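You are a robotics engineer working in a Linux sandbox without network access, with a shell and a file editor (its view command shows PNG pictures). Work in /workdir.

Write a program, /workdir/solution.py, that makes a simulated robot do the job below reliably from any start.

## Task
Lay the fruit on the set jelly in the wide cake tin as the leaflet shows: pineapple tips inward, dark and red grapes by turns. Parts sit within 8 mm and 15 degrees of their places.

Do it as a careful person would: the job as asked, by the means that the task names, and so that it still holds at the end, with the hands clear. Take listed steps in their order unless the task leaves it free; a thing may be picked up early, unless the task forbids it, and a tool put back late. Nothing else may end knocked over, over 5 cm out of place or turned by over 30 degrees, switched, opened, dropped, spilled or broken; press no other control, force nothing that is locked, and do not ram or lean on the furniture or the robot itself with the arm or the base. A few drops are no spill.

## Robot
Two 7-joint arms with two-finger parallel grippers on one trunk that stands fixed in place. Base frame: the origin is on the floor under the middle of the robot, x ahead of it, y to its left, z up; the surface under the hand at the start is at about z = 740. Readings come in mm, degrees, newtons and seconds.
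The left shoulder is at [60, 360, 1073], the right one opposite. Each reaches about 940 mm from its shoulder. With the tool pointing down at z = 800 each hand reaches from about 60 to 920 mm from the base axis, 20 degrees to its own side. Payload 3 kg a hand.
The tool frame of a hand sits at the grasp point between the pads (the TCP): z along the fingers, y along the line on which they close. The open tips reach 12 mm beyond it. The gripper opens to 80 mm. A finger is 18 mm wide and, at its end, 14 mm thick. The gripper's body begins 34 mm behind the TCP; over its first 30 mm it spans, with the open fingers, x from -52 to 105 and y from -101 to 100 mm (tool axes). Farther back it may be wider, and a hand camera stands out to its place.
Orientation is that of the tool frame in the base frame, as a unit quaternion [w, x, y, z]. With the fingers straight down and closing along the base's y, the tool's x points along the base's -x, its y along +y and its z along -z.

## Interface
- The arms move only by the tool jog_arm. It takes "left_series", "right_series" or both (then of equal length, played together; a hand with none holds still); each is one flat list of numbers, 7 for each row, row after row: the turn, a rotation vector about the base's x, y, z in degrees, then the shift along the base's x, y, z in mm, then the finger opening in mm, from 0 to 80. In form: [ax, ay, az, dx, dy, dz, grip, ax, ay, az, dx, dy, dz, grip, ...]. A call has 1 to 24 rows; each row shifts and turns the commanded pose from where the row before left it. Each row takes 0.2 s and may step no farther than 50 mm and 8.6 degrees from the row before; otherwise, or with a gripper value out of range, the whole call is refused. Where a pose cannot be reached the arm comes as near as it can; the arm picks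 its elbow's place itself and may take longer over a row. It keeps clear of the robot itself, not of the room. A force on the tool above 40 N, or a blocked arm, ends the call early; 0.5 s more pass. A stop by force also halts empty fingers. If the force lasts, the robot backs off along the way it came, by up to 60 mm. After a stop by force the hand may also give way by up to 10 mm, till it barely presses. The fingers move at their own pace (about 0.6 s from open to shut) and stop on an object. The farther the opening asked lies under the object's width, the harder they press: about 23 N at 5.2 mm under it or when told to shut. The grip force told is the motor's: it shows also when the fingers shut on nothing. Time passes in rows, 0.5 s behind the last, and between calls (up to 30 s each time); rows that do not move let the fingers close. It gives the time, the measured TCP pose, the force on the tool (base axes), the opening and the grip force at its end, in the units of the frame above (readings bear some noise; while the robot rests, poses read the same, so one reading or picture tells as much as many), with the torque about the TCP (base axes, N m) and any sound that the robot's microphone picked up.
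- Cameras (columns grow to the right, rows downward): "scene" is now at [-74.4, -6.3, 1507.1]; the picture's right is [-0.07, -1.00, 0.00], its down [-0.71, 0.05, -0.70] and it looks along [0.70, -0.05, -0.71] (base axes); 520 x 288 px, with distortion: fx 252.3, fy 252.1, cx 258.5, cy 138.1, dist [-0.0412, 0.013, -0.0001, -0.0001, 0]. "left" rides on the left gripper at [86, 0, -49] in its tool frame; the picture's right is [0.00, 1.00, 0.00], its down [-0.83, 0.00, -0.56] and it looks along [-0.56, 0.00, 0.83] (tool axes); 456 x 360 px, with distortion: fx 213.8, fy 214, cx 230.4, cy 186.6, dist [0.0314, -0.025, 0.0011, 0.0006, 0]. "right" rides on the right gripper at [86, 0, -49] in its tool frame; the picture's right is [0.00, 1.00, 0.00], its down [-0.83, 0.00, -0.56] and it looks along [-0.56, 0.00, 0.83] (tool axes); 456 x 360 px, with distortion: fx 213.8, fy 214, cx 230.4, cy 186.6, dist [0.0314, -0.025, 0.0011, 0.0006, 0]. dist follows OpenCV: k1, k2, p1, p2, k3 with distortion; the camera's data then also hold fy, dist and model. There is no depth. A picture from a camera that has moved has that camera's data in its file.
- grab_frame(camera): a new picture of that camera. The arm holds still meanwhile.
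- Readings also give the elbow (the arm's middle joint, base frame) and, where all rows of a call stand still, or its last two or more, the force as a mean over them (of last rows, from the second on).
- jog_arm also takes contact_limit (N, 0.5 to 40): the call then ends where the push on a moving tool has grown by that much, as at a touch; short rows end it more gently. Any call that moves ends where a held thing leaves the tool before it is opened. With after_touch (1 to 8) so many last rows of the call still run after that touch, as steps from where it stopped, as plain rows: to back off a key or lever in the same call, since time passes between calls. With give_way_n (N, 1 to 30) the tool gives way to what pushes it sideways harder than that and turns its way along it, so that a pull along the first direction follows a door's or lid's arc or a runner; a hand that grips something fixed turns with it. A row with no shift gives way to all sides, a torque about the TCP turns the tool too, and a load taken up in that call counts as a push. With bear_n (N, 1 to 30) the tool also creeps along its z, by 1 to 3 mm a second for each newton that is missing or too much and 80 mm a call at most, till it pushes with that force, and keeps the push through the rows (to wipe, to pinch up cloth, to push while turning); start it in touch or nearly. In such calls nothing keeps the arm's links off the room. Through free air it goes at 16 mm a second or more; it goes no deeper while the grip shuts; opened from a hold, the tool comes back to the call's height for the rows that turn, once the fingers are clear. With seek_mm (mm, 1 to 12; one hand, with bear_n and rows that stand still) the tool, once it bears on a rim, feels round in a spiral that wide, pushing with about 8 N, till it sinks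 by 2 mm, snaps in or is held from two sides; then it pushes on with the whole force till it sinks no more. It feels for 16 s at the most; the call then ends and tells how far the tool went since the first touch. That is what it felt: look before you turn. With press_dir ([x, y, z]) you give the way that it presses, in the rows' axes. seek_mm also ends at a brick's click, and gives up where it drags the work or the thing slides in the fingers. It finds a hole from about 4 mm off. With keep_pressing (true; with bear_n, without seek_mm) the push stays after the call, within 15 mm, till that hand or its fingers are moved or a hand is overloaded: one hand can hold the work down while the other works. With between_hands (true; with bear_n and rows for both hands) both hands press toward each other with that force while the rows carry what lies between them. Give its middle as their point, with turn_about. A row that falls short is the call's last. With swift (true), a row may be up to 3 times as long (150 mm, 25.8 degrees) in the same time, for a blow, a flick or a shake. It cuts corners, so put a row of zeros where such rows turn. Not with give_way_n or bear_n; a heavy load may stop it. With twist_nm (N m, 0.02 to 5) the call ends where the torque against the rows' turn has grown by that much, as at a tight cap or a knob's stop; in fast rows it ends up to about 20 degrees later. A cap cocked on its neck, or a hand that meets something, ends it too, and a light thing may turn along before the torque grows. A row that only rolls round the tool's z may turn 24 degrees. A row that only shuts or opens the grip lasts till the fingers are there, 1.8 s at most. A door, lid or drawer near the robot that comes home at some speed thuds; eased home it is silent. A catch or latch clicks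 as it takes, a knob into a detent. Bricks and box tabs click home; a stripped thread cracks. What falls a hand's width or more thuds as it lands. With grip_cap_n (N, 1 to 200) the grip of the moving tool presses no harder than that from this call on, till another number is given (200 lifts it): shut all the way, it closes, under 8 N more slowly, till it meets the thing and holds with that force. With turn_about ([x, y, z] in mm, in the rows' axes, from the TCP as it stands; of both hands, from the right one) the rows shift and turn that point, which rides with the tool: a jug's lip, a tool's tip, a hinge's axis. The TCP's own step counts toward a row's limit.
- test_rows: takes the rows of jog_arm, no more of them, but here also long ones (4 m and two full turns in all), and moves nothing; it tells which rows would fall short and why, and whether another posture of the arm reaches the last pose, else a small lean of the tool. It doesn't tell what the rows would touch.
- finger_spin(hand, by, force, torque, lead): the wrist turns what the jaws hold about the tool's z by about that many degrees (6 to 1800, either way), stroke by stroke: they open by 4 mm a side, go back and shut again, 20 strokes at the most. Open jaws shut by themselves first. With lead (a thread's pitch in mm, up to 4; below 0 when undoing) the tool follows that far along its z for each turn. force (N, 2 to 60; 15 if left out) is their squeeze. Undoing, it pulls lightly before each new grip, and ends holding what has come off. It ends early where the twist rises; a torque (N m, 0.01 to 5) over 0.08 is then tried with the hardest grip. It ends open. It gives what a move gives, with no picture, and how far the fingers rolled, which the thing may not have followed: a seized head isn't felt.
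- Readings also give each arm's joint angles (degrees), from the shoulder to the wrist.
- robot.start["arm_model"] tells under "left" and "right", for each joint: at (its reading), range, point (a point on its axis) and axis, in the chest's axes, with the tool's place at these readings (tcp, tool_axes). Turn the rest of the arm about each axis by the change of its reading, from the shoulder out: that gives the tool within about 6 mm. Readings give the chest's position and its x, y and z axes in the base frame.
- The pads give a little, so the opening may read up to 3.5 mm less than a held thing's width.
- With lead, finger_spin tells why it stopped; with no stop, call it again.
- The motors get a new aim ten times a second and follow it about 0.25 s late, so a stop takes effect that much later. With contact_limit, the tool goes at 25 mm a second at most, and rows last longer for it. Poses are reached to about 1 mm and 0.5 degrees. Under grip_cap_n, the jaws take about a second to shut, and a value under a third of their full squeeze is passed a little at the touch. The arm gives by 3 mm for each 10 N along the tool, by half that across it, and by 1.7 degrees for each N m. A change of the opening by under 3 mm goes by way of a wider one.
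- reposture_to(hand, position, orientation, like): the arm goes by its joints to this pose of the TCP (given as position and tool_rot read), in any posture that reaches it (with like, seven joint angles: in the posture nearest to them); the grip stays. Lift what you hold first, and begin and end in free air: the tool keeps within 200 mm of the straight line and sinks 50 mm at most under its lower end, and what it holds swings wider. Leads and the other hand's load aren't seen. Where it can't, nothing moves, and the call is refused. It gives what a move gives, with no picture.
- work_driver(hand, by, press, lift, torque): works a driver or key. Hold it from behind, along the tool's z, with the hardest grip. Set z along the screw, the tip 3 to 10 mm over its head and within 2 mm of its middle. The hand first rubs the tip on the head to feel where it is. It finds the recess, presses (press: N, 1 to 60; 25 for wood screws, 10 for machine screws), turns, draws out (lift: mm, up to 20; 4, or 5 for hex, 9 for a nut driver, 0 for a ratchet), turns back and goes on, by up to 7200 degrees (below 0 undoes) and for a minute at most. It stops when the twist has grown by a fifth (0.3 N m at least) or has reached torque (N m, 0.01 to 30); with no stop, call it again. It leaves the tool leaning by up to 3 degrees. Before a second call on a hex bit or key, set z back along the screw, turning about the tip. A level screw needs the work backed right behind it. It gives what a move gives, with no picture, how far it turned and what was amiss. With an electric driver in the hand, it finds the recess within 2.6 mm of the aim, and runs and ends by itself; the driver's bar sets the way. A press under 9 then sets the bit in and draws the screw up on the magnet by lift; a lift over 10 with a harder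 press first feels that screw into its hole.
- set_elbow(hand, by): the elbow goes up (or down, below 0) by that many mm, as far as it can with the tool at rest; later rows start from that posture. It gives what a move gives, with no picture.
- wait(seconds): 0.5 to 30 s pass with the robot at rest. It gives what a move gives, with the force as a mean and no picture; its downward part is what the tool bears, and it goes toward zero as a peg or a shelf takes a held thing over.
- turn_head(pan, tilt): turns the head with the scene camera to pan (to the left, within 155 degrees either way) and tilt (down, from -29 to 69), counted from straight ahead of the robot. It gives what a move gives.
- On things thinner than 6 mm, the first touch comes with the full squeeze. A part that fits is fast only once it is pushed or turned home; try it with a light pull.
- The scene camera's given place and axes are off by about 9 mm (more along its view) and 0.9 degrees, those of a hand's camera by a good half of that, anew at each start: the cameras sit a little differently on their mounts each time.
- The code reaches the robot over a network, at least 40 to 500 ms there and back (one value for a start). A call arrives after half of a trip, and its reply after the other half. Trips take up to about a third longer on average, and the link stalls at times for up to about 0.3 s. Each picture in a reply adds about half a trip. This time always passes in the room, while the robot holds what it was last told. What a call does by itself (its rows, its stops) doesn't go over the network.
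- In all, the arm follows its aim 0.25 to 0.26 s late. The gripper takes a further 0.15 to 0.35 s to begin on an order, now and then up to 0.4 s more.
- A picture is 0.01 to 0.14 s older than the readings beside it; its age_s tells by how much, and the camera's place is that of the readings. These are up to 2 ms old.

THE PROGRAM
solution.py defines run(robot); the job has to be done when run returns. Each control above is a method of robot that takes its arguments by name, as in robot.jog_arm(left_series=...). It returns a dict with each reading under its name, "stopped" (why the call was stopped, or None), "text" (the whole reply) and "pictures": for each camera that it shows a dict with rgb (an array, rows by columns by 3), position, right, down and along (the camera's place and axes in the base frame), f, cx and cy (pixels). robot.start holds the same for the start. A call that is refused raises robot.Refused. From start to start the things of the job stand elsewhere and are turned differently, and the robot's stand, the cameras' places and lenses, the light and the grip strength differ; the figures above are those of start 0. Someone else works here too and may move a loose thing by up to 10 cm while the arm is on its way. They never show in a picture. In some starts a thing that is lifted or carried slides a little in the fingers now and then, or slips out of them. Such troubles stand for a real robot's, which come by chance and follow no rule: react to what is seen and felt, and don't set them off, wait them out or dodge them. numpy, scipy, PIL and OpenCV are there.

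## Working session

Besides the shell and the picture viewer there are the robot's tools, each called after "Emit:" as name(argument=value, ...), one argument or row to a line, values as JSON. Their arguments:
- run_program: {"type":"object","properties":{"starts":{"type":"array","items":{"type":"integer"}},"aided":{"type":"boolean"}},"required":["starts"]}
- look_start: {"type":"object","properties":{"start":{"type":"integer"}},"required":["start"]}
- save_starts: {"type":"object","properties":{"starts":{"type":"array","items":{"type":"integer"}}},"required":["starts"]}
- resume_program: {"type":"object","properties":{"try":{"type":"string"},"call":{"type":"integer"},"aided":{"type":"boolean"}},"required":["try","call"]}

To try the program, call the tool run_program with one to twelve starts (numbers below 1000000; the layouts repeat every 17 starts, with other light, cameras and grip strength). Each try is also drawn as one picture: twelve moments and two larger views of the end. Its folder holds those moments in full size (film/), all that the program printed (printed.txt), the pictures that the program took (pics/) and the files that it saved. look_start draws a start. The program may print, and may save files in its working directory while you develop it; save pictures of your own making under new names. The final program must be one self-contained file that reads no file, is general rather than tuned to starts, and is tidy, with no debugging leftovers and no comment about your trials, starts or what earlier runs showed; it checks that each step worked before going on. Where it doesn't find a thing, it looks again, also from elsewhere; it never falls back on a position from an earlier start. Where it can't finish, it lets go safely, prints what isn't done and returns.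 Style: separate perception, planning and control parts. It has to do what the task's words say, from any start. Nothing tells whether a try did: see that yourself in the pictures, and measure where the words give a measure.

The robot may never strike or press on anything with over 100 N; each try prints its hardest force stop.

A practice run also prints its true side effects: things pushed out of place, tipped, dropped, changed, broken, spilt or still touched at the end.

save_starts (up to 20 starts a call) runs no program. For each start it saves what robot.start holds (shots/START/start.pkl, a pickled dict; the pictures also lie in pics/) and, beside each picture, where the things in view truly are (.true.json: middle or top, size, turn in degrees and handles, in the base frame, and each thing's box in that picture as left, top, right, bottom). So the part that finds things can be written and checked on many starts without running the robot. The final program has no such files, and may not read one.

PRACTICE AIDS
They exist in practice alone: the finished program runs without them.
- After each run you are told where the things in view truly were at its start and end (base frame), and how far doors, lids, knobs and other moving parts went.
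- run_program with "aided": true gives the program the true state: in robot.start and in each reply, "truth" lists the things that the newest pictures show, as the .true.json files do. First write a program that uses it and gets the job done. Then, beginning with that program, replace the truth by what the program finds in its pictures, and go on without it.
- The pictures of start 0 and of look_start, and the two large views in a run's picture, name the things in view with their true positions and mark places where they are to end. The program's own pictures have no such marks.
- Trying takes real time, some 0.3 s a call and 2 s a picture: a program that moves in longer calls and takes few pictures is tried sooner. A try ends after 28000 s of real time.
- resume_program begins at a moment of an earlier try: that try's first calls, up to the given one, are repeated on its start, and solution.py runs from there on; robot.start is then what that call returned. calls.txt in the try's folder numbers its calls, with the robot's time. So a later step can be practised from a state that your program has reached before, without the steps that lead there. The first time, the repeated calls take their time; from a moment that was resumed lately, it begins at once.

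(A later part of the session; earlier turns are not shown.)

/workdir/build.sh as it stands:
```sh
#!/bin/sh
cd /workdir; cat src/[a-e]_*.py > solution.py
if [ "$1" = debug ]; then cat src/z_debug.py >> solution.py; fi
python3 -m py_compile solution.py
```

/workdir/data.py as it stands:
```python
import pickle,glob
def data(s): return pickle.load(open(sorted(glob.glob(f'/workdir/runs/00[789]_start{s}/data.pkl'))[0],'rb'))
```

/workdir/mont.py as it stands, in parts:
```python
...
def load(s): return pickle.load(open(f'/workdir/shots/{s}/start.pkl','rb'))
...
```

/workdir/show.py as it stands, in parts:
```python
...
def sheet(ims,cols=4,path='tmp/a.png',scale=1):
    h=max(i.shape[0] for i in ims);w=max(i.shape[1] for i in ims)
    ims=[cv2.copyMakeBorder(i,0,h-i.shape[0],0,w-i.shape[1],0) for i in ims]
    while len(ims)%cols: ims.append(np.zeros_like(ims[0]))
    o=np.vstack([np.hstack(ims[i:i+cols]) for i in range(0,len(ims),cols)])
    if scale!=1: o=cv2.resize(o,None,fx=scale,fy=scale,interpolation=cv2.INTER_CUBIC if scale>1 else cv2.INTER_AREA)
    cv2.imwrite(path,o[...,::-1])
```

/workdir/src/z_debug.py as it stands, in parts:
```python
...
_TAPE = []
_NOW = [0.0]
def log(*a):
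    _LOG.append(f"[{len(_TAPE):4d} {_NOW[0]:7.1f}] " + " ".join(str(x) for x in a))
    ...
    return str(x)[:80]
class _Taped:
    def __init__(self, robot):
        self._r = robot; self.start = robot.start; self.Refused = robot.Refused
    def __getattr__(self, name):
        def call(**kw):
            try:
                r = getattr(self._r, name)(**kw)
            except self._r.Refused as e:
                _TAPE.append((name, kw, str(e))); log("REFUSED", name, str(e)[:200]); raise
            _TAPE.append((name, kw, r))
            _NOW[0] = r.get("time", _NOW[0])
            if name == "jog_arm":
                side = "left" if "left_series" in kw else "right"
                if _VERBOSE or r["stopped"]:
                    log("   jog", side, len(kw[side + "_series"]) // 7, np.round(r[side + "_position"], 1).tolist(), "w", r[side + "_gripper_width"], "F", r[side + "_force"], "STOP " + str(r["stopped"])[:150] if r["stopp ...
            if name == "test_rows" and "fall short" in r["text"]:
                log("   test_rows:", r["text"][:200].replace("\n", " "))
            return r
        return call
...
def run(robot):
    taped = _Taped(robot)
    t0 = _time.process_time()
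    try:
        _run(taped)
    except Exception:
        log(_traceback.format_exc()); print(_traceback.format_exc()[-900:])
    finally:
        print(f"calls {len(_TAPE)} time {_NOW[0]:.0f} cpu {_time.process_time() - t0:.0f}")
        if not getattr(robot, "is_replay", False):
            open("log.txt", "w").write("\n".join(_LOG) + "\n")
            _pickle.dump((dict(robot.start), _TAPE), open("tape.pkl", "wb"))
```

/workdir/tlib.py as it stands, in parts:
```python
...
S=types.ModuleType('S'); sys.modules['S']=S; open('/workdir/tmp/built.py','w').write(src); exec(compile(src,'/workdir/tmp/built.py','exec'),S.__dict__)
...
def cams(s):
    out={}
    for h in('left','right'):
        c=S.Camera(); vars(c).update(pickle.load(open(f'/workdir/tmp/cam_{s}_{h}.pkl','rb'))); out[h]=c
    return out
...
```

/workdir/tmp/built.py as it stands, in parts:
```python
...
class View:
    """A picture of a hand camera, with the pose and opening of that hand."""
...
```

Emit:
run_program(
  starts=[16],
  aided=true,
)

```text
start 16: the program ran to its end; ended at 3135 s after 2211 calls; force stops 0; side effects: none; picture: runs/012_start16/film.png
truly, at the start (base frame, mm): wide cake tin middle [628.0, 147.0, 759.0], turned -90.0 degrees; pineapple wedge middle [372.0, 395.0, 747.0], turned -67.0 degrees; kiwi round middle [553.0, -112.0, 750.0], turned 92.0 degrees; pineapple wedge middle [626.0, 364.0, 751.0], turned -138.0 degrees; kiwi round middle [683.0, -166.0, 750.0], turned -23.0 degrees; pineapple wedge middle [854.0, 437.0, 747.0], turned 71.0 degrees; kiwi round middle [677.0, -61.0, 750.0], turned 102.0 degrees; pineapple wedge middle [483.0, 337.0, 747.0], turned 123.0 degrees; kiwi round middle [452.0, 26.0, 746.0], turned 86.0 degrees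; pineapple wedge middle [594.0, 601.0, 747.0], turned -120.0 degrees; kiwi round middle [662.0, -312.0, 746.0], turned 25.0 degrees; pineapple wedge middle [475.0, 403.0, 747.0], turned 145.0 degrees; kiwi round middle [391.0, -113.0, 746.0], turned -50.0 degrees; dark grape half middle [736.0, 398.0, 752.0], turned 61.0 degrees; red grape half middle [456.0, -89.0, 748.0], turned 50.0 degrees; dark grape half middle [554.0, 479.0, 752.0], turned 37.0 degrees
truly, at the end (base frame, mm): wide cake tin middle [630.0, 147.0, 759.0], turned -90.0 degrees; pineapple wedge middle [570.0, -33.0, 751.0], turned -63.0 degrees; kiwi round middle [631.0, 80.0, 762.0], turned 42.0 degrees; pineapple wedge middle [595.0, 79.0, 763.0], turned -116.0 degrees; kiwi round middle [683.0, -166.0, 750.0], turned -23.0 degrees; pineapple wedge middle [707.0, 147.0, 763.0], turned 4.0 degrees; kiwi round middle [677.0, -61.0, 750.0], turned 102.0 degrees; pineapple wedge middle [594.0, 215.0, 763.0], turned 121.0 degrees; kiwi round middle [570.0, 109.0, 762.0], turned 35.0 degrees; pineapple wedge middle [552.0, 148.0, 763.0], turned -176.0 degrees; kiwi round middle [662.0, -312.0, 746.0], turned 25.0 degrees; pineapple wedge middle [670.0, 214.0, 763.0], turned 62.0 degrees; kiwi round middle [391.0, -113.0, 746.0], turned -50.0 degrees; red grape half middle [456.0, -89.0, 748.0], turned 50.0 degrees; red grape half middle [738.0, -163.0, 752.0], turned 6.0 degrees; red grape half middle [863.0, -261.0, 748.0], turned 86.0 degrees
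Looking again: the fingers met something on their way down.
Looking again: the fingers met something on their way down.
Looking again: the fingers met something on their way down.
Looking again: the fingers met something on their way down.
Looking again: the fingers met something on their way down.
Looking again: the fingers met something on their way down.
Looking again: the fingers met something on their way down.
Not finished: too many tries were needed.
calls 2211 time 3135 cpu 61
```

```bash
cd /workdir && grep -v "   jog" runs/012_start16/log.txt | cut -c1-260 | head -90
```

```text
grep: runs/012_start16/log.txt: No such file or directory
```

View /workdir/runs/012_start16/film.png

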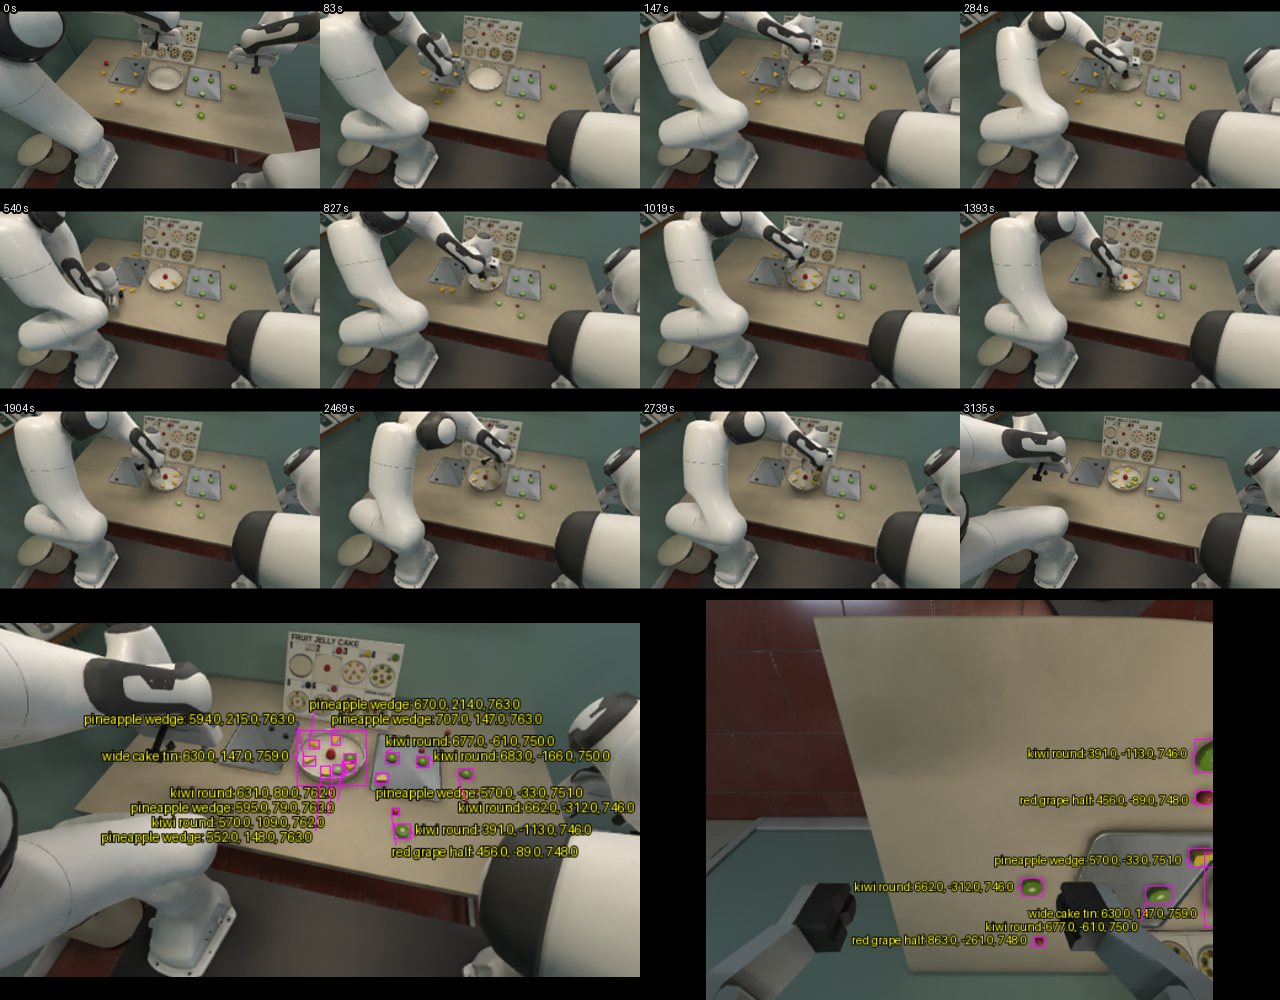

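```bash
cd /workdir && ls -la --time-style=full-iso runs/012_start16 | head -20; ls runs/012_start16/pics | wc -l; cat runs/012_start16/printed.txt | sort | uniq -c; head -50 runs/012_start16/calls.txt | cut -c1-200; ls -la --time-style=full-iso runs/ | head -40
```

```text
total 1436
drwxr-xr-x  4 agent agent    4096 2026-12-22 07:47:37.787530732 +0000 .
drwxr-xr-x 27 agent agent    4096 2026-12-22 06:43:41.915368941 +0000 ..
-rw-r--r--  1 agent agent   49127 1970-01-01 00:00:00.000000000 +0000 calls.txt
drwxr-xr-x  2 agent agent    4096 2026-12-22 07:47:37.611530725 +0000 film
-rw-r--r--  1 agent agent 1276024 1970-01-01 00:00:00.000000000 +0000 film.png
drwxr-xr-x  2 agent agent   36864 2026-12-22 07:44:37.728546347 +0000 pics
-rw-r--r--  1 agent agent     490 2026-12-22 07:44:45.109146216 +0000 printed.txt
-rw-r--r--  1 agent agent   83179 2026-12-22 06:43:41.919368942 +0000 solution.py
892
      7 Looking again: the fingers met something on their way down.
      1 Not finished: too many tries were needed.
      1 calls 2211 time 3135 cpu 61
1 2.7 s jog_arm
2 5.4 s jog_arm
3 5.8 s test_rows
4 7.9 s jog_arm
5 8.3 s grab_frame
6 8.9 s test_rows
7 11.7 s jog_arm
8 12.1 s grab_frame
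9 12.7 s test_rows
10 15.2 s jog_arm
11 15.6 s grab_frame
12 16.2 s test_rows
13 19.1 s jog_arm
14 19.4 s grab_frame
15 22.7 s jog_arm
16 23.1 s test_rows
17 25.0 s jog_arm
18 25.3 s grab_frame
19 25.9 s test_rows
20 28.8 s jog_arm
21 29.2 s grab_frame
22 29.8 s test_rows
23 32.3 s jog_arm
24 32.7 s grab_frame
25 33.2 s test_rows
26 36.1 s jog_arm
27 36.5 s grab_frame
28 43.8 s test_rows
29 47.1 s jog_arm
30 47.5 s grab_frame
31 48.0 s test_rows
32 51.7 s jog_arm
33 52.1 s grab_frame
34 52.7 s test_rows
35 55.2 s jog_arm
36 55.5 s grab_frame
37 56.1 s test_rows
38 59.8 s jog_arm
39 60.2 s grab_frame
40 60.8 s test_rows
41 64.5 s jog_arm
42 64.8 s grab_frame
43 72.1 s jog_arm
44 73.6 s jog_arm
45 74.6 s test_rows
46 78.3 s jog_arm
47 78.7 s grab_frame
48 79.3 s test_rows
49 83.0 s jog_arm
50 83.3 s grab_frame
total 108
drwxr-xr-x 27 agent agent 4096 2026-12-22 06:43:41.915368941 +0000 .
drwxr-xr-x  9 agent agent 4096 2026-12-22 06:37:19.691191040 +0000 ..
drwxr-xr-x  3 agent agent 4096 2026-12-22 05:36:09.440928184 +0000 002_start1
drwxr-xr-x  4 agent agent 4096 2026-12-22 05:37:20.263201002 +0000 003_start0
drwxr-xr-x  4 agent agent 4096 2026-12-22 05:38:58.435205143 +0000 004_start0
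drwxr-xr-x  4 agent agent 4096 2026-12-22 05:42:46.667214769 +0000 005_start0
drwxr-xr-x  4 agent agent 4096 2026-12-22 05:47:38.243227067 +0000 006_start1
drwxr-xr-x  4 agent agent 4096 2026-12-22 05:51:31.107236889 +0000 007_start0
drwxr-xr-x  4 agent agent 4096 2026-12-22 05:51:26.067236677 +0000 007_start5
drwxr-xr-x  4 agent agent 4096 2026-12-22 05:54:11.679243662 +0000 008_start1
drwxr-xr-x  4 agent agent 4096 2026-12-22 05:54:09.339243563 +0000 008_start2
drwxr-xr-x  4 agent agent 4096 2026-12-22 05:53:52.891242869 +0000 008_start3
drwxr-xr-x  4 agent agent 4096 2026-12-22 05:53:49.091242709 +0000 008_start4
drwxr-xr-x  4 agent agent 4096 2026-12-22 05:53:53.091242878 +0000 008_start6
drwxr-xr-x  4 agent agent 4096 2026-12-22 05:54:00.495243190 +0000 008_start7
drwxr-xr-x  4 agent agent 4096 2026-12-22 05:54:08.063243509 +0000 008_start8
drwxr-xr-x  4 agent agent 4096 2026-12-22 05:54:06.971243463 +0000 008_start9
drwxr-xr-x  4 agent agent 4096 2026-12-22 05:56:02.663248343 +0000 009_start10
drwxr-xr-x  4 agent agent 4096 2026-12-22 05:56:23.207249209 +0000 009_start11
drwxr-xr-x  4 agent agent 4096 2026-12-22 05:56:15.807248897 +0000 009_start12
drwxr-xr-x  4 agent agent 4096 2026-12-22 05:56:16.783248938 +0000 009_start13
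drwxr-xr-x  4 agent agent 4096 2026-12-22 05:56:11.355248710 +0000 009_start14
drwxr-xr-x  4 agent agent 4096 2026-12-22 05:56:08.175248575 +0000 009_start15
drwxr-xr-x  4 agent agent 4096 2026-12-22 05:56:08.607248594 +0000 009_start16
drwxr-xr-x  4 agent agent 4096 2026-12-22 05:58:22.151254226 +0000 010_start0
drwxr-xr-x  4 agent agent 4096 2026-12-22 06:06:13.007274086 +0000 011_start16
drwxr-xr-x  4 agent agent 4096 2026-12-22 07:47:37.787530732 +0000 012_start16
```

```bash
cd /workdir && ls runs/012_start16/pics | head -12; cat runs/012_start16/pics/$(ls runs/012_start16/pics | grep left.json | sed -n 40p); echo; cat runs/012_start16/pics/$(ls runs/012_start16/pics | grep left.true.json | sed -n 40p) | head -c 900; echo; cat tlib.py show.py; ls -la runs/011_start16/ runs/009_start16
```

```text
000_left.json
000_left.png
000_right.json
000_right.png
000_scene.json
000_scene.png
006_left.json
006_left.png
010_left.json
010_left.png
013_left.json
013_left.png
{"position": [545.3, 294.0, 880.8], "right": [0.8586, 0.5127, 0.0019], "down": [0.4236, -0.7113, 0.5609], "along": [0.2889, -0.4808, -0.8279], "f": 213.8, "cx": 230.4, "cy": 186.6, "fy": 214.0, "dist": [0.0314, -0.025, 0.0011, 0.0006, 0], "model": "radial", "age_s": 0.021}

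import importlib.util,sys,glob,types
import numpy as np
from data import data
src=''.join(open(f).read() for f in sorted(glob.glob('/workdir/src/[a-e]_*.py')))
S=types.ModuleType('S'); sys.modules['S']=S; open('/workdir/tmp/built.py','w').write(src); exec(compile(src,'/workdir/tmp/built.py','exec'),S.__dict__)
from scipy.spatial.transform import Rotation
KN={'pine':S.PINEAPPLE,'kiwi':S.KIWI,'dark':S.DARK_GRAPE,'red ':S.RED_GRAPE,'hull':S.STRAWBERRY}
def mkview(p,cam):
    q=p['quat']; v=S.View(p,cam,np.array(p['tcp']),Rotation.from_quat([*q[1:],q[0]]).as_matrix(),p['width']); v.tag=p.get('tag'); v.p=p; return v
def draw(v,fruits,gamma=0.8):
    import cv2
    im=(255*(v.p['rgb']/255.)**gamma).astype(np.uint8)
    e=cv2.morphologyEx((v.clear>0).astype(np.uint8),cv2.MORPH_GRADIENT,np.ones((2,2)))>0; im[e]=(0,120,255)
    for f in fruits:
        _,px,_=S.silhouette(v,f); cv2.polylines(im,[(px*16).astype(np.int32)],True,(255,0,255),1,cv2.LINE_AA,4)
        cv2.putText(im,f'{f.kind.name[0]}{f.support:.2f}',tuple(int(x) for x in px.min(0)),0,.35,(255,255,255))
    return im
import pickle
def cams(s):
    out={}
    for h in('left','right'):
        c=S.Camera(); vars(c).update(pickle.load(open(f'/workdir/tmp/cam_{s}_{h}.pkl','rb'))); out[h]=c
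    return out
def views(s,*tags):
    C=cams(s); return [mkview(p,C[p['cam']]) for p in data(s)['log'] if p['tag'] in tags]
import pickle,cv2,numpy as np,sys
def sheet(ims,cols=4,path='tmp/a.png',scale=1):
    h=max(i.shape[0] for i in ims);w=max(i.shape[1] for i in ims)
    ims=[cv2.copyMakeBorder(i,0,h-i.shape[0],0,w-i.shape[1],0) for i in ims]
    while len(ims)%cols: ims.append(np.zeros_like(ims[0]))
    o=np.vstack([np.hstack(ims[i:i+cols]) for i in range(0,len(ims),cols)])
    if scale!=1: o=cv2.resize(o,None,fx=scale,fy=scale,interpolation=cv2.INTER_CUBIC if scale>1 else cv2.INTER_AREA)
    cv2.imwrite(path,o[...,::-1])
runs/009_start16:
total 11336
drwxr-xr-x  4 agent agent     4096 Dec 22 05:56 .
drwxr-xr-x 27 agent agent     4096 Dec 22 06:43 ..
-rw-r--r--  1 agent agent     1012 Jan  1  1970 calls.txt
-rw-r--r--  1 agent agent 10854909 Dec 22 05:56 data.pkl
drwxr-xr-x  2 agent agent     4096 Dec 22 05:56 film
-rw-r--r--  1 agent agent   718992 Jan  1  1970 film.png
drwxr-xr-x  2 agent agent     4096 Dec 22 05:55 pics
-rw-r--r--  1 agent agent        3 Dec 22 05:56 printed.txt
-rw-r--r--  1 agent agent     3501 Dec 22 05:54 solution.py

runs/011_start16/:
total 16372
drwxr-xr-x  4 agent agent     4096 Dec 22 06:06 .
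drwxr-xr-x 27 agent agent     4096 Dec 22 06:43 ..
-rw-r--r--  1 agent agent     3021 Jan  1  1970 calls.txt
-rw-r--r--  1 agent agent 15357484 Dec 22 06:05 data.pkl
drwxr-xr-x  2 agent agent     4096 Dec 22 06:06 film
-rw-r--r--  1 agent agent  1369737 Jan  1  1970 film.png
drwxr-xr-x  2 agent agent     4096 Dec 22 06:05 pics
-rw-r--r--  1 agent agent     1658 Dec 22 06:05 printed.txt
-rw-r--r--  1 agent agent     4180 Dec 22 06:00 solution.pycat: runs/012_start16/pics/: Is a directory
```

```bash
cd /workdir && cat > rv.py <<'EOF'
"""views rebuilt from a run's pics"""
from tlib import *
import json,cv2,os
def runview(run,n,side,cam,opening=50):
    j=json.load(open(f'{run}/pics/{n:03d}_{side}.json')); j['rgb']=cv2.imread(f'{run}/pics/{n:03d}_{side}.png')[...,::-1].copy()
    A=np.array([j[k] for k in('right','down','along')]); T=np.array([[0,1,0],[-.829,0,-.559],[-.559,0,.829]])
    axes=A.T@T; pos=np.array(j['position'])-axes@[86,0,-49]
    v=S.View(j,cam,pos,axes,opening); v.p=j
    t=f'{run}/pics/{n:03d}_{side}.true.json'; v.truth=json.load(open(t)) if os.path.exists(t) else None
    return v
def numbers(run,side): return sorted(int(f.split('_')[0]) for f in os.listdir(run+'/pics') if f.endswith(side+'.png'))
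EOF
ls runs/012_start16/pics | grep -c true; ls runs/012_start16/pics | sed -n 100,106p
OMP_NUM_THREADS=1 python - <<'EOF'
from rv import *
from show import sheet
run='runs/012_start16'; C=cams(16)
N=numbers(run,'left'); print(len(N))
ims=[]
for n in N[60:76]:
    v=runview(run,n,'left',C['left']); im=(255*(v.p['rgb']/255.)**.8).astype(np.uint8); cv2.putText(im,f'{n} {np.round(v.tool_position)}',(5,15),0,.45,(255,255,0)); ims.append(im)
sheet(ims,4,scale=.85)
EOF
```

```text
0
1122_left.png
1125_left.json
1125_left.png
1129_left.json
1129_left.png
112_left.json
112_left.png
435
```

View /workdir/tmp/a.png

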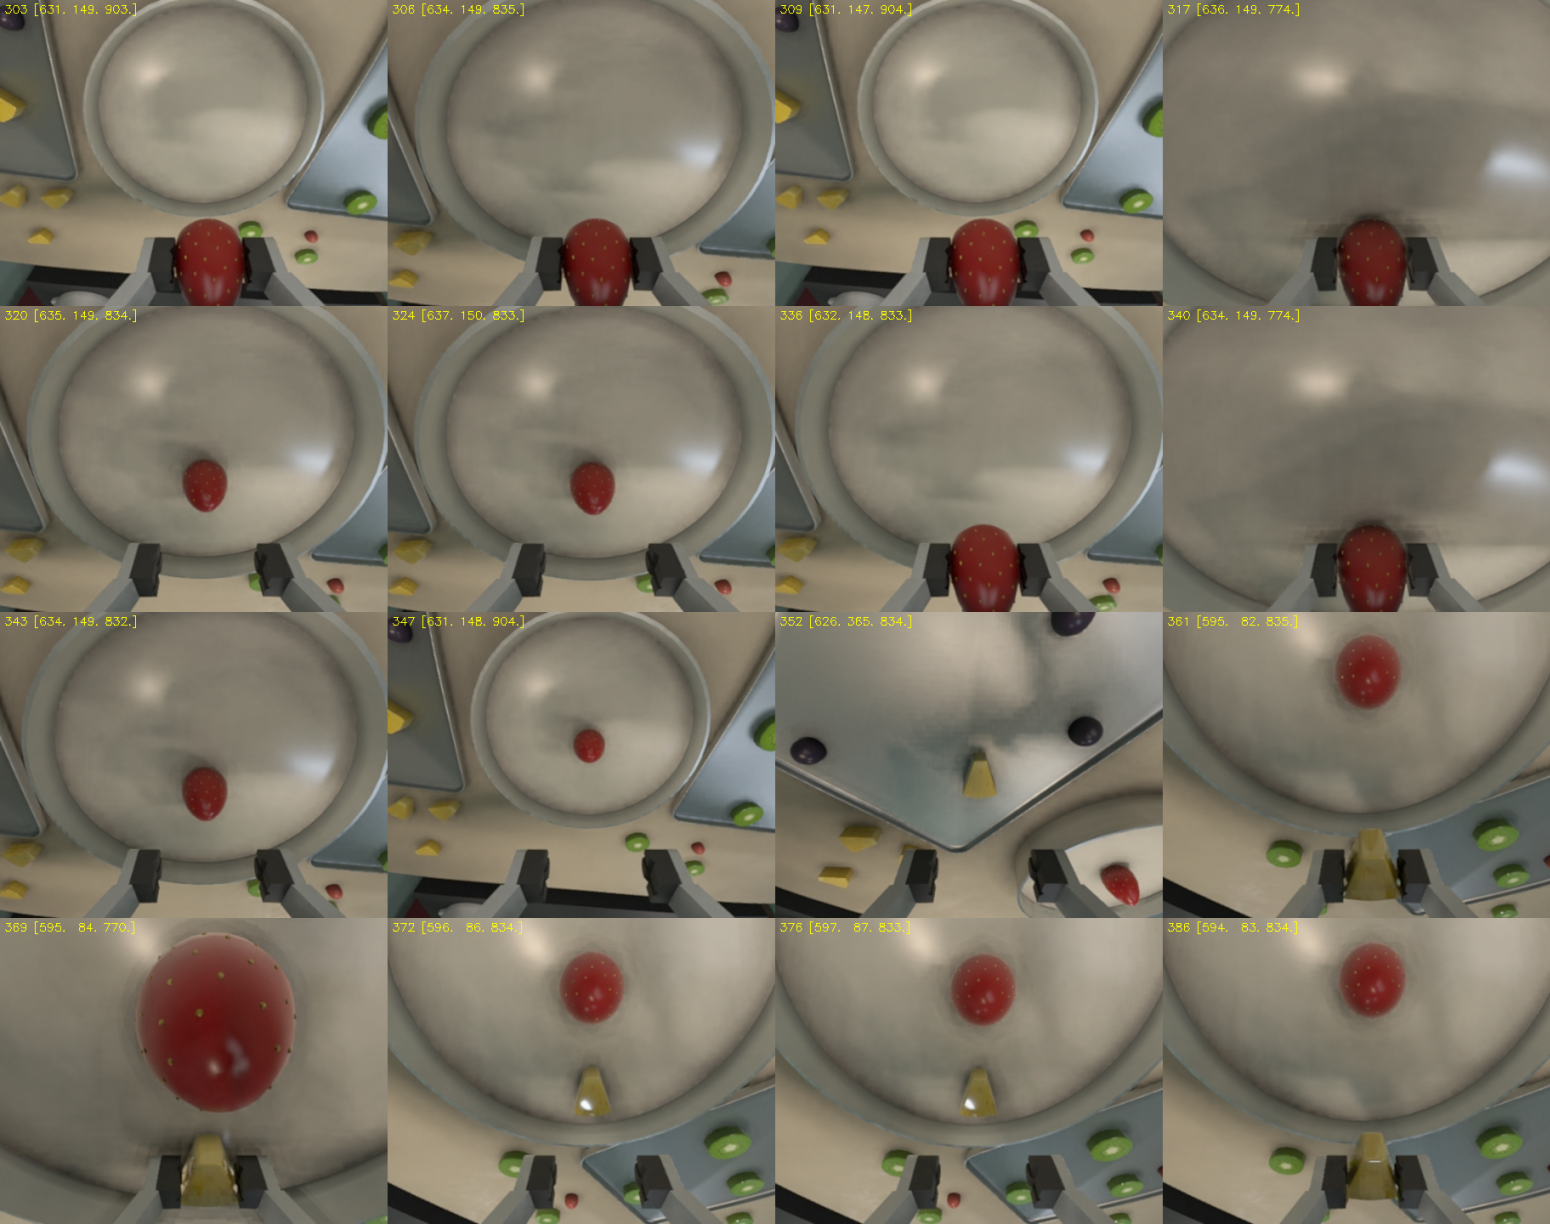

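```bash
cd /workdir && python - <<'EOF'
s=open('src/z_debug.py').read()
s=s.replace("""            _TAPE.append((name, kw, r))
""","""            _TAPE.append((name, kw, _slim(r)))
            if _NOW[0] > _LIMIT: raise TimeoutError("debug limit")
""")
s=s.replace("class _Taped:","""_LIMIT = 330
def _slim(r):
    r = dict(r)
    if r.get("pictures"): r["pictures"] = {k: {a: b for a, b in p.items() if a != "rgb"} for k, p in r["pictures"].items()}
    return r
class _Taped:""")
s=s.replace("(dict(robot.start), _TAPE)","(_slim(robot.start), _TAPE)")
s=s.replace("""    except Exception:
""","""    except TimeoutError:
        print("debug limit")
    except Exception:
""")
open('src/z_debug.py','w').write(s)
EOF
./build.sh debug
```

```text
(no output)
```

Emit:
run_program(
  starts=[16,4,7,13],
  aided=true,
)

```text
start 16: the program ran to its end; ended at 336 s after 216 calls; force stops 0; side effects: jc pine1 is still touched; picture: runs/013_start16/film.png
truly, at the start (base frame, mm): wide cake tin middle [628.0, 147.0, 759.0], turned -90.0 degrees; pineapple wedge middle [372.0, 395.0, 747.0], turned -67.0 degrees; kiwi round middle [553.0, -112.0, 750.0], turned 92.0 degrees; pineapple wedge middle [626.0, 364.0, 751.0], turned -138.0 degrees; kiwi round middle [683.0, -166.0, 750.0], turned -23.0 degrees; pineapple wedge middle [854.0, 437.0, 747.0], turned 71.0 degrees; kiwi round middle [677.0, -61.0, 750.0], turned 102.0 degrees; pineapple wedge middle [483.0, 337.0, 747.0], turned 123.0 degrees; kiwi round middle [452.0, 26.0, 746.0], turned 86.0 degrees; pineapple wedge middle [594.0, 601.0, 747.0], turned -120.0 degrees; kiwi round middle [662.0, -312.0, 746.0], turned 25.0 degrees; pineapple wedge middle [475.0, 403.0, 747.0], turned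 145.0 degrees; kiwi round middle [391.0, -113.0, 746.0], turned -50.0 degrees; dark grape half middle [736.0, 398.0, 752.0], turned 61.0 degrees; red grape half middle [456.0, -89.0, 748.0], turned 50.0 degrees; dark grape half middle [554.0, 479.0, 752.0], turned 37.0 degrees
truly, at the end (base frame, mm): wide cake tin middle [628.0, 147.0, 759.0], turned -90.0 degrees; pineapple wedge middle [663.0, 83.0, 764.0], turned -55.0 degrees; kiwi round middle [553.0, -112.0, 750.0], turned 92.0 degrees; pineapple wedge middle [593.0, 83.0, 763.0], turned -115.0 degrees; kiwi round middle [683.0, -166.0, 750.0], turned -23.0 degrees; pineapple wedge middle [854.0, 437.0, 747.0], turned 71.0 degrees; kiwi round middle [677.0, -61.0, 750.0], turned 102.0 degrees; pineapple wedge middle [483.0, 337.0, 747.0], turned 123.0 degrees; kiwi round middle [452.0, 26.0, 746.0], turned 86.0 degrees; pineapple wedge middle [553.0, 149.0, 763.0], turned 175.0 degrees; kiwi round middle [662.0, -312.0, 746.0], turned 25.0 degrees; pineapple wedge middle [475.0, 403.0, 747.0], turned 145.0 degrees; kiwi round middle [391.0, -113.0, 746.0], turned -50.0 degrees; red grape half middle [456.0, -89.0, 748.0], turned 50.0 degrees; red grape half middle [863.0, -261.0, 748.0], turned 86.0 degrees; hulled strawberry middle [633.0, 148.0, 775.0], turned 7.0 degrees
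debug limit
calls 216 time 331 cpu 21

start 4: the program ran to its end; ended at 333 s after 268 calls; force stops 0; side effects: none; picture: runs/013_start4/film.png
truly, at the start (base frame, mm): wide cake tin middle [640.0, 160.0, 759.0], turned -94.0 degrees; pineapple wedge middle [473.0, 140.0, 747.0], turned -79.0 degrees; kiwi round middle [461.0, -33.0, 746.0], turned -51.0 degrees; pineapple wedge middle [540.0, 353.0, 751.0], turned 80.0 degrees; kiwi round middle [743.0, -30.0, 750.0], turned -122.0 degrees; pineapple wedge middle [555.0, 430.0, 751.0], turned -86.0 degrees; kiwi round middle [785.0, -290.0, 746.0], turned -63.0 degrees; pineapple wedge middle [445.0, 487.0, 747.0], turned 15.0 degrees; kiwi round middle [492.0, -184.0, 746.0], turned 163.0 degrees; pineapple wedge middle [693.0, 492.0, 751.0], turned 175.0 degrees; kiwi round middle [572.0, -78.0, 750.0], turned 24.0 degrees; pineapple wedge middle [595.0, 352.0, 751.0], turned -47.0 degrees; kiwi round middle [676.0, -277.0, 746.0], turned 67.0 degrees; dark grape half middle [427.0, 340.0, 748.0], turned -105.0 degrees; red grape half middle [604.0, -17.0, 752.0], turned 71.0 degrees; dark grape half middle [735.0, 390.0, 752.0], turned -3.0 degrees
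truly, at the end (base frame, mm): wide cake tin middle [640.0, 160.0, 759.0], turned -94.0 degrees; pineapple wedge middle [473.0, 140.0, 747.0], turned -79.0 degrees; kiwi round middle [461.0, -33.0, 746.0], turned -51.0 degrees; pineapple wedge middle [540.0, 353.0, 751.0], turned 80.0 degrees; kiwi round middle [743.0, -30.0, 750.0], turned -122.0 degrees; pineapple wedge middle [555.0, 430.0, 751.0], turned -86.0 degrees; kiwi round middle [785.0, -290.0, 746.0], turned -63.0 degrees; pineapple wedge middle [716.0, 159.0, 763.0], turned 2.0 degrees; kiwi round middle [492.0, -184.0, 746.0], turned 163.0 degrees; pineapple wedge middle [693.0, 492.0, 751.0], turned 175.0 degrees; kiwi round middle [572.0, -78.0, 750.0], turned 24.0 degrees; pineapple wedge middle [595.0, 352.0, 751.0], turned -47.0 degrees; kiwi round middle [676.0, -277.0, 746.0], turned 67.0 degrees; dark grape half middle [427.0, 340.0, 748.0], turned -105.0 degrees; red grape half middle [604.0, -17.0, 752.0], turned 71.0 degrees; dark grape half middle [735.0, 390.0, 752.0], turned -3.0 degrees
Looking again: the fingers met something on their way down.
Looking again: the fingers met something on their way down.
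Looking again: the fingers met something on their way down.
Looking again: the fingers met something on their way down.
Looking again: the fingers met something on their way down.
Looking again: the fingers met something on their way down.
Looking again: the fingers met something on their way down.
Looking again: the fingers met something on their way down.
debug limit
calls 268 time 331 cpu 23

start 7: the program ran to its end; ended at 335 s after 215 calls; force stops 0; side effects: jc pine2 is still touched; picture: runs/013_start7/film.png
truly, at the start (base frame, mm): wide cake tin middle [641.0, 58.0, 759.0], turned -92.0 degrees; pineapple wedge middle [670.0, 479.0, 747.0], turned 156.0 degrees; kiwi round middle [575.0, -215.0, 750.0], turned -90.0 degrees; pineapple wedge middle [493.0, 497.0, 747.0], turned -29.0 degrees; kiwi round middle [553.0, -138.0, 750.0], turned 103.0 degrees; pineapple wedge middle [575.0, 515.0, 747.0], turned 62.0 degrees; kiwi round middle [676.0, -233.0, 750.0], turned 109.0 degrees; pineapple wedge middle [551.0, 397.0, 751.0], turned -113.0 degrees; kiwi round middle [408.0, -342.0, 746.0], turned 47.0 degrees; pineapple wedge middle [498.0, 327.0, 747.0], turned -101.0 degrees; kiwi round middle [776.0, -146.0, 750.0], turned 174.0 degrees; pineapple wedge middle [737.0, 296.0, 751.0], turned 87.0 degrees; kiwi round middle [679.0, -139.0, 750.0], turned 150.0 degrees; dark grape half middle [844.0, 378.0, 748.0], turned 96.0 degrees; red grape half middle [484.0, -8.0, 748.0], turned -150.0 degrees; dark grape half middle [613.0, 283.0, 752.0], turned -64.0 degrees
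truly, at the end (base frame, mm): wide cake tin middle [641.0, 58.0, 759.0], turned -92.0 degrees; pineapple wedge middle [670.0, 479.0, 747.0], turned 156.0 degrees; kiwi round middle [575.0, -215.0, 750.0], turned -90.0 degrees; pineapple wedge middle [713.0, 58.0, 764.0], turned -1.0 degrees; kiwi round middle [553.0, -138.0, 750.0], turned 103.0 degrees; pineapple wedge middle [679.0, 124.0, 763.0], turned 61.0 degrees; kiwi round middle [676.0, -233.0, 750.0], turned 109.0 degrees; pineapple wedge middle [551.0, 397.0, 751.0], turned -113.0 degrees; kiwi round middle [408.0, -342.0, 746.0], turned 47.0 degrees; pineapple wedge middle [498.0, 327.0, 747.0], turned -101.0 degrees; kiwi round middle [776.0, -146.0, 750.0], turned 174.0 degrees; pineapple wedge middle [737.0, 296.0, 751.0], turned 87.0 degrees; kiwi round middle [679.0, -139.0, 750.0], turned 150.0 degrees; red grape half middle [484.0, -8.0, 748.0], turned -150.0 degrees; red grape half middle [422.0, -178.0, 748.0], turned -63.0 degrees; dark grape half middle [736.0, 235.0, 752.0], turned 160.0 degrees
Looking again: the strawberry is not where it was.
Looking again: the pineapple wedge is not where it was.
debug limit
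calls 215 time 331 cpu 24

start 13: the program ran to its end; ended at 331 s after 269 calls; force stops 0; side effects: none; picture: runs/013_start13/film.png
truly, at the start (base frame, mm): wide cake tin middle [698.0, 196.0, 759.0], turned -85.0 degrees; pineapple wedge middle [800.0, 654.0, 747.0], turned -142.0 degrees; kiwi round middle [726.0, -6.0, 750.0], turned -79.0 degrees; pineapple wedge middle [623.0, 429.0, 751.0], turned -132.0 degrees; kiwi round middle [637.0, 25.0, 750.0], turned 81.0 degrees; pineapple wedge middle [732.0, 396.0, 751.0], turned 6.0 degrees; kiwi round middle [515.0, 188.0, 746.0], turned 117.0 degrees; pineapple wedge middle [547.0, 586.0, 747.0], turned 17.0 degrees; kiwi round middle [456.0, -151.0, 746.0], turned 130.0 degrees; pineapple wedge middle [745.0, 529.0, 751.0], turned -130.0 degrees; kiwi round middle [687.0, -248.0, 746.0], turned 71.0 degrees; pineapple wedge middle [809.0, 408.0, 751.0], turned -8.0 degrees; kiwi round middle [790.0, -66.0, 750.0], turned -11.0 degrees; dark grape half middle [712.0, 627.0, 748.0], turned 172.0 degrees; red grape half middle [624.0, -164.0, 752.0], turned -28.0 degrees; dark grape half middle [513.0, 361.0, 748.0], turned -23.0 degrees
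truly, at the end (base frame, mm): wide cake tin middle [698.0, 196.0, 759.0], turned -85.0 degrees; pineapple wedge middle [800.0, 654.0, 747.0], turned -142.0 degrees; kiwi round middle [726.0, -6.0, 750.0], turned -79.0 degrees; pineapple wedge middle [624.0, 195.0, 763.0], turned 177.0 degrees; kiwi round middle [637.0, 25.0, 750.0], turned 81.0 degrees; pineapple wedge middle [770.0, 194.0, 763.0], turned -1.0 degrees; kiwi round middle [515.0, 188.0, 746.0], turned 117.0 degrees; pineapple wedge middle [732.0, 260.0, 763.0], turned 57.0 degrees; kiwi round middle [456.0, -151.0, 746.0], turned 130.0 degrees; pineapple wedge middle [661.0, 132.0, 763.0], turned -117.0 degrees; kiwi round middle [687.0, -248.0, 746.0], turned 71.0 degrees; pineapple wedge middle [734.0, 133.0, 763.0], turned -62.0 degrees; kiwi round middle [790.0, -66.0, 750.0], turned -11.0 degrees; red grape half middle [624.0, -164.0, 752.0], turned -28.0 degrees; red grape half middle [677.0, -84.0, 752.0], turned -176.0 degrees; red grape half middle [782.0, -142.0, 752.0], turned -94.0 degrees
Looking again: the strawberry did not come down on its place.
debug limit
calls 269 time 331 cpu 22
```

```bash
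cd /workdir && sed -n '/inspect_tin/,$p' runs/013_start16/log.txt | cut -c1-250 | head -100
```

```text
sed: can't read runs/013_start16/log.txt: No such file or directory
```

```bash
cd /workdir && ls -la runs/013_start16 runs/013_start4; ls
```

```text
runs/013_start16:
total 1368
drwxr-xr-x  4 agent agent    4096 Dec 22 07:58 .
drwxr-xr-x 31 agent agent    4096 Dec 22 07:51 ..
-rw-r--r--  1 agent agent    4418 Jan  1  1970 calls.txt
drwxr-xr-x  2 agent agent    4096 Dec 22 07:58 film
-rw-r--r--  1 agent agent 1286076 Jan  1  1970 film.png
drwxr-xr-x  2 agent agent    4096 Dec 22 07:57 pics
-rw-r--r--  1 agent agent      38 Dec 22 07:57 printed.txt
-rw-r--r--  1 agent agent   83488 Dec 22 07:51 solution.py

runs/013_start4:
total 1356
drwxr-xr-x  4 agent agent    4096 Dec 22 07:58 .
drwxr-xr-x 31 agent agent    4096 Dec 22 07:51 ..
-rw-r--r--  1 agent agent    5482 Jan  1  1970 calls.txt
drwxr-xr-x  2 agent agent    4096 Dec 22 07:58 film
-rw-r--r--  1 agent agent 1271024 Jan  1  1970 film.png
drwxr-xr-x  2 agent agent    4096 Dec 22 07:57 pics
-rw-r--r--  1 agent agent     518 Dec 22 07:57 printed.txt
-rw-r--r--  1 agent agent   83488 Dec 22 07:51 solution.py
__pycache__
build.sh
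col.py
data.py
exp_common.py
geo.py
handv.py
handv2.py
leafm.py
mont.py
pics
runs
rv.py
shots
show.py
solution.py
src
start0
t_cal.py
t_edge.py
t_far.py
t_leaf.py
t_plan.py
t_survey.py
t_tin.py
t_view.py
t_wire.py
t_wire2.py
tlib.py
tmp
```

```bash
cd /workdir && sed -i 's/if not getattr(robot, "is_replay", False):/if type(robot).__name__ != "Replay":/' src/z_debug.py && ./build.sh debug && OMP_NUM_THREADS=1 python - <<'EOF'
from rv import *
from show import sheet
ims=[]
for s,sl in((4,slice(-8,None)),(7,slice(10,18))):
    run=f'runs/013_start{s}'; C=cams(s)
    N=numbers(run,'left'); print(N)
    for n in N[sl]:
        v=runview(run,n,'left',C['left']); im=(255*(v.p['rgb']/255.)**.8).astype(np.uint8); cv2.putText(im,f'{n} {np.round(v.tool_position)}',(5,15),0,.45,(255,255,0)); ims.append(im)
sheet(ims,4,scale=.8)
EOF
```

```text
[0, 6, 9, 13, 16, 56, 59, 63, 66, 70, 74, 79, 92, 100, 104, 108, 111, 115, 126, 132, 136, 142, 145, 149, 162, 165, 169, 184, 187, 191, 204, 208, 212, 223, 226, 230, 243, 247, 251, 264, 267, 271, 284, 287, 291]
[0, 6, 10, 13, 17, 57, 60, 64, 68, 71, 75, 80, 86, 89, 94, 103, 111, 115, 118, 123, 127, 131, 135, 148, 156, 159, 163, 174, 177, 180, 186, 190, 193, 197, 206, 214, 221, 224, 228, 240]
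```

View /workdir/tmp/a.png

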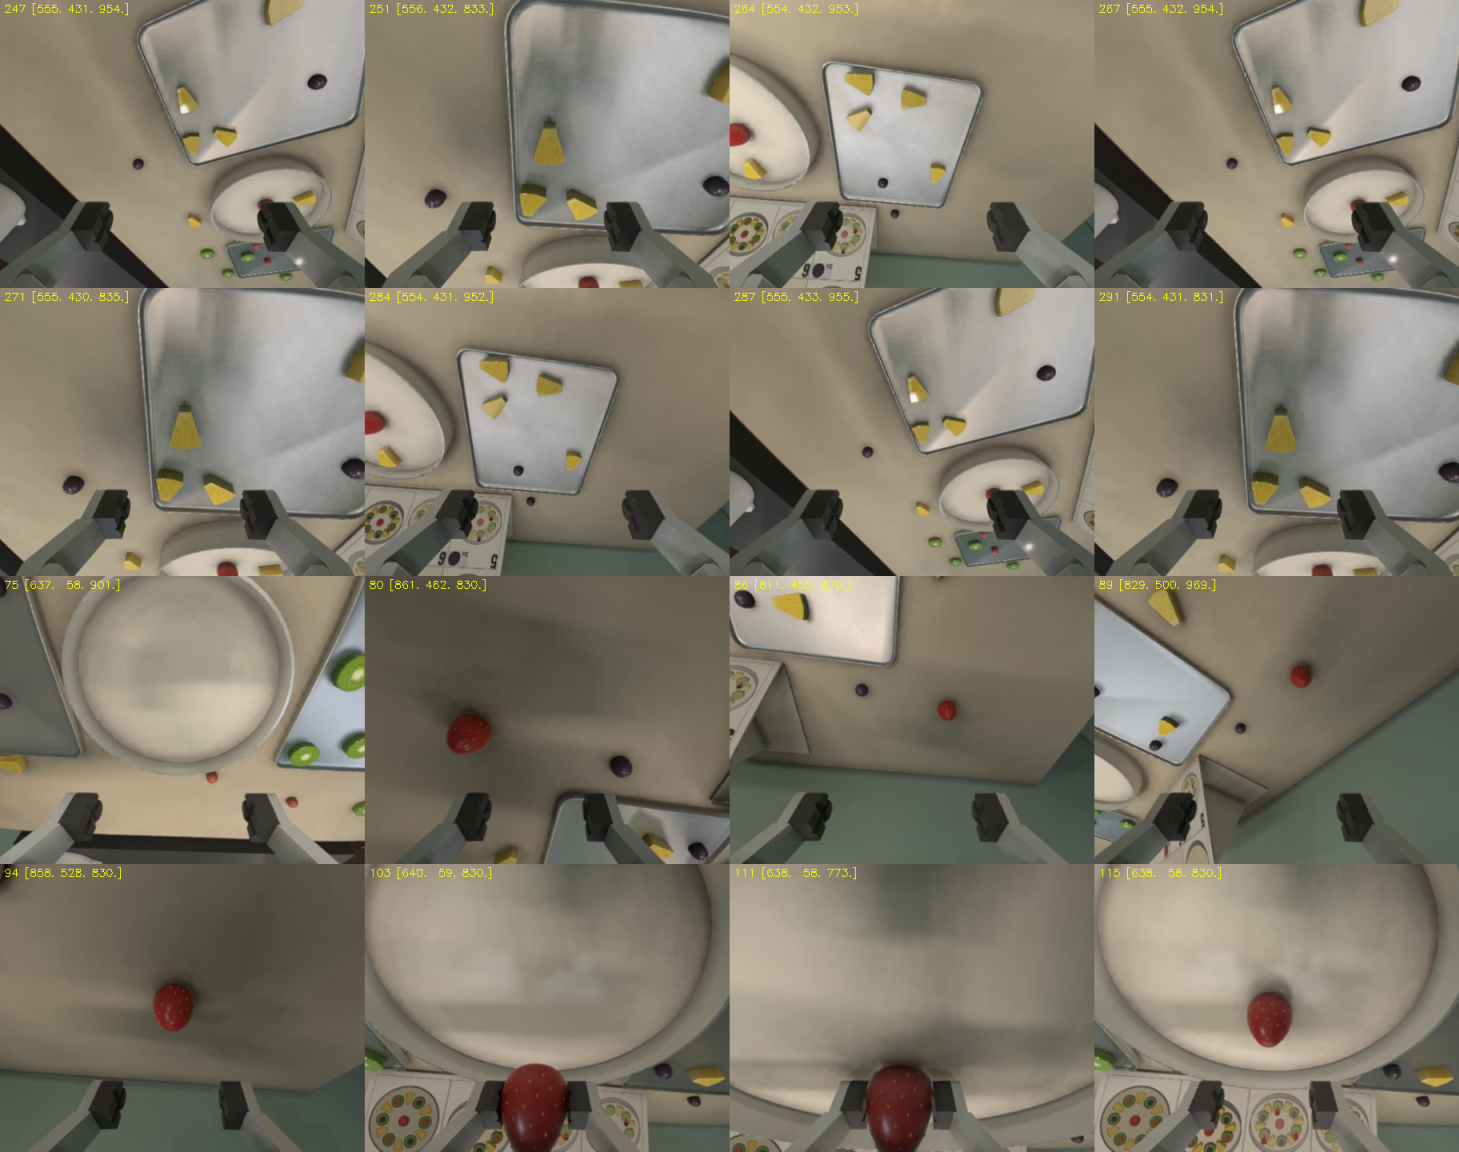

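```bash
cd /workdir && sed -i 's/^_LIMIT = .*/_LIMIT = 230/' src/z_debug.py && ./build.sh debug
```

```text
(no output)
```

Emit:
run_program(
  starts=[16,4],
  aided=true,
)

```text
start 16: the program ran to its end; ended at 236 s after 154 calls; force stops 0; side effects: none; picture: runs/014_start16/film.png
truly, at the start (base frame, mm): wide cake tin middle [628.0, 147.0, 759.0], turned -90.0 degrees; pineapple wedge middle [372.0, 395.0, 747.0], turned -67.0 degrees; kiwi round middle [553.0, -112.0, 750.0], turned 92.0 degrees; pineapple wedge middle [626.0, 364.0, 751.0], turned -138.0 degrees; kiwi round middle [683.0, -166.0, 750.0], turned -23.0 degrees; pineapple wedge middle [854.0, 437.0, 747.0], turned 71.0 degrees; kiwi round middle [677.0, -61.0, 750.0], turned 102.0 degrees; pineapple wedge middle [483.0, 337.0, 747.0], turned 123.0 degrees; kiwi round middle [452.0, 26.0, 746.0], turned 86.0 degrees; pineapple wedge middle [594.0, 601.0, 747.0], turned -120.0 degrees; kiwi round middle [662.0, -312.0, 746.0], turned 25.0 degrees; pineapple wedge middle [475.0, 403.0, 747.0], turned 145.0 degrees; kiwi round middle [391.0, -113.0, 746.0], turned -50.0 degrees; dark grape half middle [736.0, 398.0, 752.0], turned 61.0 degrees; red grape half middle [456.0, -89.0, 748.0], turned 50.0 degrees; dark grape half middle [554.0, 479.0, 752.0], turned 37.0 degrees
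truly, at the end (base frame, mm): wide cake tin middle [628.0, 147.0, 759.0], turned -90.0 degrees; pineapple wedge middle [372.0, 395.0, 747.0], turned -67.0 degrees; kiwi round middle [553.0, -112.0, 750.0], turned 92.0 degrees; pineapple wedge middle [626.0, 364.0, 751.0], turned -138.0 degrees; kiwi round middle [683.0, -166.0, 750.0], turned -23.0 degrees; kiwi round middle [677.0, -61.0, 750.0], turned 102.0 degrees; pineapple wedge middle [483.0, 337.0, 747.0], turned 123.0 degrees; kiwi round middle [452.0, 26.0, 746.0], turned 86.0 degrees; pineapple wedge middle [594.0, 601.0, 747.0], turned -120.0 degrees; kiwi round middle [662.0, -312.0, 746.0], turned 25.0 degrees; pineapple wedge middle [475.0, 403.0, 747.0], turned 145.0 degrees; kiwi round middle [391.0, -113.0, 746.0], turned -50.0 degrees; dark grape half middle [736.0, 398.0, 752.0], turned 61.0 degrees; red grape half middle [456.0, -89.0, 748.0], turned 50.0 degrees; dark grape half middle [554.0, 479.0, 752.0], turned 37.0 degrees; dark grape half middle [705.0, 332.0, 752.0], turned -89.0 degrees
debug limit
calls 154 time 231 cpu 20

start 4: the program ran to its end; ended at 232 s after 186 calls; force stops 0; side effects: jc pine4 is still touched; picture: runs/014_start4/film.png
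truly, at the start (base frame, mm): wide cake tin middle [640.0, 160.0, 759.0], turned -94.0 degrees; pineapple wedge middle [473.0, 140.0, 747.0], turned -79.0 degrees; kiwi round middle [461.0, -33.0, 746.0], turned -51.0 degrees; pineapple wedge middle [540.0, 353.0, 751.0], turned 80.0 degrees; kiwi round middle [743.0, -30.0, 750.0], turned -122.0 degrees; pineapple wedge middle [555.0, 430.0, 751.0], turned -86.0 degrees; kiwi round middle [785.0, -290.0, 746.0], turned -63.0 degrees; pineapple wedge middle [445.0, 487.0, 747.0], turned 15.0 degrees; kiwi round middle [492.0, -184.0, 746.0], turned 163.0 degrees; pineapple wedge middle [693.0, 492.0, 751.0], turned 175.0 degrees; kiwi round middle [572.0, -78.0, 750.0], turned 24.0 degrees; pineapple wedge middle [595.0, 352.0, 751.0], turned -47.0 degrees; kiwi round middle [676.0, -277.0, 746.0], turned 67.0 degrees; dark grape half middle [427.0, 340.0, 748.0], turned -105.0 degrees; red grape half middle [604.0, -17.0, 752.0], turned 71.0 degrees; dark grape half middle [735.0, 390.0, 752.0], turned -3.0 degrees
truly, at the end (base frame, mm): wide cake tin middle [640.0, 160.0, 759.0], turned -94.0 degrees; pineapple wedge middle [473.0, 140.0, 747.0], turned -79.0 degrees; kiwi round middle [461.0, -33.0, 746.0], turned -51.0 degrees; pineapple wedge middle [540.0, 353.0, 751.0], turned 80.0 degrees; kiwi round middle [743.0, -30.0, 750.0], turned -122.0 degrees; pineapple wedge middle [555.0, 430.0, 751.0], turned -86.0 degrees; kiwi round middle [785.0, -290.0, 746.0], turned -63.0 degrees; pineapple wedge middle [719.0, 161.0, 764.0], turned 0.0 degrees; kiwi round middle [492.0, -184.0, 746.0], turned 163.0 degrees; pineapple wedge middle [693.0, 492.0, 751.0], turned 175.0 degrees; kiwi round middle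 [572.0, -78.0, 750.0], turned 24.0 degrees; pineapple wedge middle [595.0, 352.0, 751.0], turned -47.0 degrees; kiwi round middle [676.0, -277.0, 746.0], turned 67.0 degrees; dark grape half middle [427.0, 340.0, 748.0], turned -105.0 degrees; red grape half middle [604.0, -17.0, 752.0], turned 71.0 degrees; red grape half middle [625.0, -127.0, 752.0], turned 89.0 degrees
debug limit
calls 186 time 232 cpu 22
```

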